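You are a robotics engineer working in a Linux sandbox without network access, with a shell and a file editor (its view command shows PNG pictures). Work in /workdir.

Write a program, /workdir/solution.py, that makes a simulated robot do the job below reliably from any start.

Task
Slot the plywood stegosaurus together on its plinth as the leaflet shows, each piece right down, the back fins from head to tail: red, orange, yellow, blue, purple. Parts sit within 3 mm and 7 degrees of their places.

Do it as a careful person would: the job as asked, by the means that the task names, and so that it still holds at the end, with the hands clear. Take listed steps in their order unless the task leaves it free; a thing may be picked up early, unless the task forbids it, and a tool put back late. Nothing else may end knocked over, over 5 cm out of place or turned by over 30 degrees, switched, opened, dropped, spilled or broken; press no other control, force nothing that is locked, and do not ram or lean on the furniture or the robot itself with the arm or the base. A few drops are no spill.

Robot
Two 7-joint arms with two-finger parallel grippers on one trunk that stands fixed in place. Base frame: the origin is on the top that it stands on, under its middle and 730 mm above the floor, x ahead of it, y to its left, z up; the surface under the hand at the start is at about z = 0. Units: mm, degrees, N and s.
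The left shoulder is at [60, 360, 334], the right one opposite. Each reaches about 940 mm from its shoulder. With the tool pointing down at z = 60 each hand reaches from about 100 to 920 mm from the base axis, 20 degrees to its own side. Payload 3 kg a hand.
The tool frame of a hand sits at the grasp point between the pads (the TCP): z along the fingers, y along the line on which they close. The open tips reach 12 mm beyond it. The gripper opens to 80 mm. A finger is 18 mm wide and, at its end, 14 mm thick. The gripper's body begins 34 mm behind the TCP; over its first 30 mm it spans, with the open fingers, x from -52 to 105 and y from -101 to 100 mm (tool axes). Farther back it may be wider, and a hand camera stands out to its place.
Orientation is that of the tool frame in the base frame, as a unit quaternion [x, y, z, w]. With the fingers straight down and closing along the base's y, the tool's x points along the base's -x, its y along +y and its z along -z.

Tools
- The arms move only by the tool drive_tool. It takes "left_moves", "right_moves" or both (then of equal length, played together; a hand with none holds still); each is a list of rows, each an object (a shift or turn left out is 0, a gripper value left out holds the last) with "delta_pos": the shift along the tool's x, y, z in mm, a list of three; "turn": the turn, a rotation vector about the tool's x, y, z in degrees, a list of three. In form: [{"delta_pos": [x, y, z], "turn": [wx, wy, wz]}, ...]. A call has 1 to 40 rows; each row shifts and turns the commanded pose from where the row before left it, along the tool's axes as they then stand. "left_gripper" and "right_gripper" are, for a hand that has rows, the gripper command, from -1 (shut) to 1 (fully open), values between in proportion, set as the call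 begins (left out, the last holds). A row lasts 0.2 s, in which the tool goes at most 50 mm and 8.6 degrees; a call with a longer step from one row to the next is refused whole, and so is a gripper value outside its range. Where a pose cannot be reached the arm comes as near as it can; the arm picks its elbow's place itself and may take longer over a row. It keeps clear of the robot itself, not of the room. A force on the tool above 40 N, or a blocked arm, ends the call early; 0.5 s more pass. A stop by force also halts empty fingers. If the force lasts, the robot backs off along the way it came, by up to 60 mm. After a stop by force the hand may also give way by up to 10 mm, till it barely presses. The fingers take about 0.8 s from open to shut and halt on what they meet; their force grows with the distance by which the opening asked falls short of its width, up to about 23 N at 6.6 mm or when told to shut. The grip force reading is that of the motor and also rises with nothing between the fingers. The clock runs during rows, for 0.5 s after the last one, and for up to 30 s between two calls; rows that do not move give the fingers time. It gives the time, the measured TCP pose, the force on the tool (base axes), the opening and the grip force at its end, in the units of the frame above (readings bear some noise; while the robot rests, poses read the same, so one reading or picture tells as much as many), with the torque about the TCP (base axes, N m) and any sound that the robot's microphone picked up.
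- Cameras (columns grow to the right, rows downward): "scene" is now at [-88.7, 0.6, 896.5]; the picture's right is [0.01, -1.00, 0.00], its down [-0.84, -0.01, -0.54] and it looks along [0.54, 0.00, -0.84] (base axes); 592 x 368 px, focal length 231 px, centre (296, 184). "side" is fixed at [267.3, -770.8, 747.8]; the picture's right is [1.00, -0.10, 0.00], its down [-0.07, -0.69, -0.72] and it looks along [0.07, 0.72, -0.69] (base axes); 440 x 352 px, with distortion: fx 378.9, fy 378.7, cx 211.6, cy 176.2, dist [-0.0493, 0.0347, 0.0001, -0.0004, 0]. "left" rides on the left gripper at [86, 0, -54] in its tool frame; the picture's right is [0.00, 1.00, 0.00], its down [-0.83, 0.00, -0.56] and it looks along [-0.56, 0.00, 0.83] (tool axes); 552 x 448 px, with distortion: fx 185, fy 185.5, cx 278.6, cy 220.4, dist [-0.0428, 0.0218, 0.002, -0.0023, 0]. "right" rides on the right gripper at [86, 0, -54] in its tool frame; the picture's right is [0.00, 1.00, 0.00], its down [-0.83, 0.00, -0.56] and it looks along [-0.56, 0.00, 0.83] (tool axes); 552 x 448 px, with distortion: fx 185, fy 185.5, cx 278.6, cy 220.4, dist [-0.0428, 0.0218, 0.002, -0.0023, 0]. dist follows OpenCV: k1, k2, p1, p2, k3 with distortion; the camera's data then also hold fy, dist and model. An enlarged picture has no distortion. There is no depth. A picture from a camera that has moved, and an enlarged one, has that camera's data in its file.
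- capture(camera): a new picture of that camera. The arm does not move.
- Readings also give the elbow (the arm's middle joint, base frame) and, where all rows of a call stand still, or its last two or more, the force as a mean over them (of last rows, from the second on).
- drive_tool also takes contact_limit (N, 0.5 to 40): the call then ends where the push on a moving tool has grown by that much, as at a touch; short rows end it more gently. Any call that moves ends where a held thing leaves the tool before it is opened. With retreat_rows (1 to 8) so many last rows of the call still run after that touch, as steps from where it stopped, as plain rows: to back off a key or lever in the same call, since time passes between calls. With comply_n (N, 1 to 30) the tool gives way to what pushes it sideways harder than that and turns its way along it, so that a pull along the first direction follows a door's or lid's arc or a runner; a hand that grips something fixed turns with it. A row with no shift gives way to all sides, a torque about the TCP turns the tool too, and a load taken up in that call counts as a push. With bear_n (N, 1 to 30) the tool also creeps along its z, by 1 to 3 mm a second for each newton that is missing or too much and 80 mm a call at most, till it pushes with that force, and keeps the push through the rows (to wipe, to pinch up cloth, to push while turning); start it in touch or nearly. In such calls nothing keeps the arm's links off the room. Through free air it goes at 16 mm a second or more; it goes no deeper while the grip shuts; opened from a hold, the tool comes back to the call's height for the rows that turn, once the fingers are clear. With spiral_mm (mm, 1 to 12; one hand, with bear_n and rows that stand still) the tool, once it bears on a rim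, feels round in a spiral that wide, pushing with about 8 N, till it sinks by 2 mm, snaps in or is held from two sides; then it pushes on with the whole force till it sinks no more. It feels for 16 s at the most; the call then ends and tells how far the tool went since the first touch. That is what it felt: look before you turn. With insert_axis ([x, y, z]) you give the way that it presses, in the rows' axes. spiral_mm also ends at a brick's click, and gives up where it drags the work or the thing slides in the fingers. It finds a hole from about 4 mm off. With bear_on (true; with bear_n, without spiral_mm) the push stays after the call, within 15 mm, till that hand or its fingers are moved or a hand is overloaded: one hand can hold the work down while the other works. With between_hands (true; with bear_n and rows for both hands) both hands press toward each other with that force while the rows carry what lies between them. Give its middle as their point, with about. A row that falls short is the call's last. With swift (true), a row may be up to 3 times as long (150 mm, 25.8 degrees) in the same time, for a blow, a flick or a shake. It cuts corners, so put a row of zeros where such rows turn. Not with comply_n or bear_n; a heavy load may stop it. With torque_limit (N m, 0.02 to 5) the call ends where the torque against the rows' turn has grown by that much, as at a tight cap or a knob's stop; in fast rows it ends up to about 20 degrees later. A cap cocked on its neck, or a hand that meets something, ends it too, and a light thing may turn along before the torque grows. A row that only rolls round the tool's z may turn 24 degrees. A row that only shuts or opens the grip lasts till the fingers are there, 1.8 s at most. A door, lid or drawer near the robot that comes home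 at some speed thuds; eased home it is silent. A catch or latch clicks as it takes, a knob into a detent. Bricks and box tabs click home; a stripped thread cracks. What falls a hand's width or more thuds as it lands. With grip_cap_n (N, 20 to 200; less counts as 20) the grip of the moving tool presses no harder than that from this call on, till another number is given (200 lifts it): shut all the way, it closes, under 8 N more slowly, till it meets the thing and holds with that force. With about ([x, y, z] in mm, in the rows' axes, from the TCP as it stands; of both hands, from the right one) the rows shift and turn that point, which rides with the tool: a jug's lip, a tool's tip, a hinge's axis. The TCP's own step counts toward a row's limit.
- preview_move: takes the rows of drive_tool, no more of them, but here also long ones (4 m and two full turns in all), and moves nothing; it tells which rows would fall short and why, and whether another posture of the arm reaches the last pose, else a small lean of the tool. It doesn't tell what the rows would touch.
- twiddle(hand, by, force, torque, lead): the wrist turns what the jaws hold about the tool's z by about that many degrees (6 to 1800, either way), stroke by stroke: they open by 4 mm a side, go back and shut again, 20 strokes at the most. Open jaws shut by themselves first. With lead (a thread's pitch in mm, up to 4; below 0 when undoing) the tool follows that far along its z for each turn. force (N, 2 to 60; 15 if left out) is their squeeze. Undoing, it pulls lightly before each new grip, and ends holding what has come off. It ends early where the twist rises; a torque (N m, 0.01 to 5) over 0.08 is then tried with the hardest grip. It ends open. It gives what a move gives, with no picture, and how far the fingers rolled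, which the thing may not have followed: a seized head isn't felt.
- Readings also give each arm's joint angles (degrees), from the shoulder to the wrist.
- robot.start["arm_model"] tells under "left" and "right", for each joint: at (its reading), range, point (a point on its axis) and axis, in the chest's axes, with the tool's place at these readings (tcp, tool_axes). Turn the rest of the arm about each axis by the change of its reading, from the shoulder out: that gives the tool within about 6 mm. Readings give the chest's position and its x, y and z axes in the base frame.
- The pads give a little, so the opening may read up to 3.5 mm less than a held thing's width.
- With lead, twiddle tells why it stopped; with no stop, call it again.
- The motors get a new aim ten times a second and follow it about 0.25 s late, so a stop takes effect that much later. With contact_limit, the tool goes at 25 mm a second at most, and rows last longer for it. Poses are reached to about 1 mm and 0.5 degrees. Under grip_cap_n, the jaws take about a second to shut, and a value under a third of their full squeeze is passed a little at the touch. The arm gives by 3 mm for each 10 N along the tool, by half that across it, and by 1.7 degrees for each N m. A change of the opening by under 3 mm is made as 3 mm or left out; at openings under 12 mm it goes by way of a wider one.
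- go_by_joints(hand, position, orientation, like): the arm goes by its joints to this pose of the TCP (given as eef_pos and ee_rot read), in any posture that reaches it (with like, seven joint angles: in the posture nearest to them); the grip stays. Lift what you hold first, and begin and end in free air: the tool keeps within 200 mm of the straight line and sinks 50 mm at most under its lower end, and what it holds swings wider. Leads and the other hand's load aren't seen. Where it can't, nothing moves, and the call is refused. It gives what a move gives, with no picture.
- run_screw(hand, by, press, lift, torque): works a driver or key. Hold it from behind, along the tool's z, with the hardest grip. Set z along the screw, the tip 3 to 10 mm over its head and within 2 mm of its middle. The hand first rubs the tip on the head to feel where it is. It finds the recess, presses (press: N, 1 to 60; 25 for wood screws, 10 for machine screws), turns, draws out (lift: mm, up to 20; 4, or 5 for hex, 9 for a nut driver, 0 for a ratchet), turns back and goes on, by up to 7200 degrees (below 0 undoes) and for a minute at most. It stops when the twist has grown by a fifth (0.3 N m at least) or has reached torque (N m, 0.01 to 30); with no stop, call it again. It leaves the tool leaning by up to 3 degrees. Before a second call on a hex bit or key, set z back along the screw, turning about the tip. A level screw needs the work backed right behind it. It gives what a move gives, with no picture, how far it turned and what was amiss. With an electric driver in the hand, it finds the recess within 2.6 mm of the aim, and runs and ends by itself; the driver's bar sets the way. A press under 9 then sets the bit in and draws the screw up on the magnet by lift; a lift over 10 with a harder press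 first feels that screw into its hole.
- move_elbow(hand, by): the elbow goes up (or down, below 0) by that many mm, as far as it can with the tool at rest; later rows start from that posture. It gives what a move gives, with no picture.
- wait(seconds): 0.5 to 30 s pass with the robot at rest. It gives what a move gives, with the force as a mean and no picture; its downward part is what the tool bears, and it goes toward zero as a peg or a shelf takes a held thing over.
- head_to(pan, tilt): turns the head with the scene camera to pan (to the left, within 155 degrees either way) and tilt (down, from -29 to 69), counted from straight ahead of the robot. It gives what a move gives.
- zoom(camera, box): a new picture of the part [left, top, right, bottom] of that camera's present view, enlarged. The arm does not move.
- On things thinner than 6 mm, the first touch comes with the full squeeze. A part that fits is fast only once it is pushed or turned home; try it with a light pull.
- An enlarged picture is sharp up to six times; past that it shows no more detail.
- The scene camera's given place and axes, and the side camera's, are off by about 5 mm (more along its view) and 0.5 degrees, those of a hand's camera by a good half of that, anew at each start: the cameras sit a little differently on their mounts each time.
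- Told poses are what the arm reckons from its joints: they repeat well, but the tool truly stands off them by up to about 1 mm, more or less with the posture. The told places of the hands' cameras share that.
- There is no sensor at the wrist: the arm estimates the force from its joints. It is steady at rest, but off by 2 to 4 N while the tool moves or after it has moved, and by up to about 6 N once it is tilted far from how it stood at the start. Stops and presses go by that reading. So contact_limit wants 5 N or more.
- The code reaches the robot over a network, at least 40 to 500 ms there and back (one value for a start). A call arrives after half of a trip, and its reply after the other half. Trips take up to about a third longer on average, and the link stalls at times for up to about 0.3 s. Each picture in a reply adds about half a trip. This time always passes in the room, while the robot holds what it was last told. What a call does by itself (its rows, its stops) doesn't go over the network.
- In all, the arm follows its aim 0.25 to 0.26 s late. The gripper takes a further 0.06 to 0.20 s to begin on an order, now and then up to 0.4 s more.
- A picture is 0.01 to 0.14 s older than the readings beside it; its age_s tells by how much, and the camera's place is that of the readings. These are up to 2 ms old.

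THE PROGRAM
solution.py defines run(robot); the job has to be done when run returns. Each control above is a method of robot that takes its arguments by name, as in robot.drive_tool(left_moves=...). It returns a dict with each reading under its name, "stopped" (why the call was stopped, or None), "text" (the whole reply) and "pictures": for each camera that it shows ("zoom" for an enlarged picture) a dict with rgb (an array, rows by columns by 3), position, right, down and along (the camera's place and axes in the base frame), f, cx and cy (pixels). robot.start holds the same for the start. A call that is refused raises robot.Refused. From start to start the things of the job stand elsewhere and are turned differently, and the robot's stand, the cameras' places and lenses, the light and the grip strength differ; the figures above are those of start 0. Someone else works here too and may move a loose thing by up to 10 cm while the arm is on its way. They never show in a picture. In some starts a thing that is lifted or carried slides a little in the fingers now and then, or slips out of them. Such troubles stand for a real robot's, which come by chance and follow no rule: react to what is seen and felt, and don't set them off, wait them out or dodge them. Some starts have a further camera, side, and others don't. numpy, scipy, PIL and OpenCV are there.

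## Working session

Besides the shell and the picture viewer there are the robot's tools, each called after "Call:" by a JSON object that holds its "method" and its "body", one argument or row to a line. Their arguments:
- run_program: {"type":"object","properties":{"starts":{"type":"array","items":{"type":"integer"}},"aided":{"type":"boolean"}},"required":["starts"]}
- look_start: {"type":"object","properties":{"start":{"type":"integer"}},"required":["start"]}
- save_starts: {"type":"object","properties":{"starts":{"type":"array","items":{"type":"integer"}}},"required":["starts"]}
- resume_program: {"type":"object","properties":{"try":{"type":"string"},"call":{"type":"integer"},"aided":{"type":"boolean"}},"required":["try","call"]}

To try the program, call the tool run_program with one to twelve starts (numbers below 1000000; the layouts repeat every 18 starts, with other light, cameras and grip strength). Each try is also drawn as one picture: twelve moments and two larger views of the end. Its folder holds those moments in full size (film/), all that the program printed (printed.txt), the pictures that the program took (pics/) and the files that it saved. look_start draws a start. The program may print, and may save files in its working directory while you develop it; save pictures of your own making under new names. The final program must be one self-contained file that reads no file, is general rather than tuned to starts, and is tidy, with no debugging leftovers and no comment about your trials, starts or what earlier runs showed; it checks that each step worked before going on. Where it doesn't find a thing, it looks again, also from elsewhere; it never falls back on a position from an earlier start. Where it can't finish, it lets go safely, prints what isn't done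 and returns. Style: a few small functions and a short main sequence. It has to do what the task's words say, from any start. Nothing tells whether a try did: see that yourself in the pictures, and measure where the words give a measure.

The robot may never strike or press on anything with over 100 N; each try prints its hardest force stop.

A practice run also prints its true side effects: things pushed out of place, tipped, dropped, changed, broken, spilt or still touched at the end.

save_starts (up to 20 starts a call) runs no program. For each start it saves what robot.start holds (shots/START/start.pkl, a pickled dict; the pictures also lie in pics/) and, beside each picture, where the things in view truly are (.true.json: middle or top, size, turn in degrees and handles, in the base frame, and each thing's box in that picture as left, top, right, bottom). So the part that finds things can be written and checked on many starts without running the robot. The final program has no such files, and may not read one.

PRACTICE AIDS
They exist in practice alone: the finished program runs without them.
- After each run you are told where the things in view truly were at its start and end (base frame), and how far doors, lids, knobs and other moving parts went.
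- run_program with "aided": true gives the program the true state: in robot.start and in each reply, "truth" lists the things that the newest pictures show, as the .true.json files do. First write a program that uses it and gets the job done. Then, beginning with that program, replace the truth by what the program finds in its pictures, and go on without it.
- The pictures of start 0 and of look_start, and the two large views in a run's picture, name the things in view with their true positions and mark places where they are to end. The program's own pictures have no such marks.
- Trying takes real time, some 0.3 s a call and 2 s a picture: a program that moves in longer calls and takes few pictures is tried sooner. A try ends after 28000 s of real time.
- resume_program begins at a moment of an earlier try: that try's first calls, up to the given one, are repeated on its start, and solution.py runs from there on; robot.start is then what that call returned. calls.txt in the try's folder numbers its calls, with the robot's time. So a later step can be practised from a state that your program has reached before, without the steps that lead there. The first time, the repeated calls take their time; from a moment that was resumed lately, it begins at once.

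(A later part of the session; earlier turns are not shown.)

```bash
cd /workdir && for d in $(ls -d runs/* | tail -12); do echo "== $d"; tail -n 25 $d/printed.txt | cut -c1-200; done
```

```text
== runs/055_start104
Setback front legs - it is not where it was seen
The stegosaurus is built.
== runs/055_start105
Setback front legs - it slipped out of the fingers
Setback front legs - the left hand did not get there (stopped in row 22 (left hand): the force on the tool changed by as much as was asked; the commanded pose now lies on the row's line, as far along 
The stegosaurus is built.
== runs/055_start106
The stegosaurus is built.
== runs/055_start107
Setback purple - it slipped out of the fingers
The stegosaurus is built.
== runs/055_start108
The stegosaurus is built.
== runs/055_start109
The stegosaurus is built.
== runs/055_start110
The stegosaurus is built.
== runs/055_start111
The stegosaurus is built.
== runs/055_start96
The stegosaurus is built.
== runs/055_start97
The stegosaurus is built.
== runs/055_start98
Setback red - it slipped out of the fingers
The red fin has to wait: no hand gets at it
Setback yellow - it had to be shoved into the open
Setback yellow - its seat is not where it was seen
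Setback yellow - its seat is not where it was seen
Setback red - it is not where it was seen
The stegosaurus is built.
== runs/055_start99
The stegosaurus is built.
```

```bash
cd /workdir && grep -nE "#" solution.py | cut -c1-170; echo ----; grep -nE "print\(" solution.py; echo ----; sed -n 1,30p solution.py; echo ...; tail -n 60 solution.py
```

```text
26:# ---------------------------------------------------------------- poses
74:# ---------------------------------------------------------------- shapes
241:# ---------------------------------------------------------------- vision
585:# ---------------------------------------------------------------- arms
813:# ---------------------------------------------------------------- grasps
953:# ---------------------------------------------------------------- the work
977:    # -- what is where
1014:    # -- getting about
1069:    # -- finding things
1235:    # -- choosing how
1285:    # -- picking
1437:    # -- passing a piece to the other hand
1505:    # -- placing
1586:    # -- the steps, with what to do when one fails
----
1612:                print('Setback', *args, f'- {trouble}')
1638:                print(f'The {name} fin has to wait: {trouble}')
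1656:        print('Giving up:', trouble)
1660:    print('Not seated: ' + ', '.join(left) if left else 'The stegosaurus is built.')
----
"""Slots the plywood stegosaurus together: legs, body, then the fins from head to tail.

Every piece is a flat outline 9 mm thick. Its pose is found by laying that outline over
the pictures, in the rack, in the fingers and on the model. Poses are 4 x 4 matrices.
"""
from contextlib import suppress
from copy import copy
from functools import cache
from itertools import islice, product
from typing import NamedTuple

import cv2
import numpy as np
from scipy.spatial import cKDTree
from scipy.spatial.transform import Rotation


class Trouble(Exception):
    """A step did not work out."""


class Lost(Exception):
    """Trying again will not help."""


# ---------------------------------------------------------------- poses

def shift(x=0.0, y=0.0, z=0.0):
    pose = np.eye(4)
    pose[:3, 3] = x, y, z
...

    def persist(self, step, *args):
        """Does a step; after a mishap it draws back and begins that step anew."""
        stuck = False
        for attempt in range(14):
            try:
                if attempt:
                    self.draw_back(set_down=stuck)
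                    stuck = bool(self.held)
                return step(*args)
            except (Trouble, self.robot.Refused) as trouble:
                print('Setback', *args, f'- {trouble}')
                last = trouble
        raise Lost(last)

    def draw_back(self, set_down):
        """Gets both hands clear; a piece that is still held is kept unless it is to be set down."""
        self.arm.note(self.robot.wait(seconds=0.5))
        if self.held and not grips(self.arm, self.grasp):
            self.let_go()
        self.rise(self.arm)
        self.park(self.other(self.arm))
        if not self.held:
            self.arm.grip(80)
        elif set_down:
            self.set_down()
            self.measure_plinth()
            self.inspect()

    def build(self):
        """Seats the pieces in turn; a fin that cannot be had for now is left till the others are out of the way."""
        for name in SOLIDS:
            try:
                self.persist(self.fit_in, name)
            except Lost as trouble:
                if name not in FIN_SCALES:
                    raise
                print(f'The {name} fin has to wait: {trouble}')
                self.persist(self.finish)
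        self.persist(self.inspect)

    def finish(self):
        self.draw_back(set_down=True)
        self.park(self.arm)


def run(robot):
    builder = Builder(robot)
    try:
        builder.persist(builder.start)
        builder.persist(builder.survey)
        for _ in range(3):
            if len(builder.seated) < len(SOLIDS):
                builder.build()
    except Lost as trouble:
        print('Giving up:', trouble)
    with suppress(Lost):
        builder.persist(builder.finish)
    left = [name for name in SOLIDS if name not in builder.seated]
    print('Not seated: ' + ', '.join(left) if left else 'The stegosaurus is built.')
```

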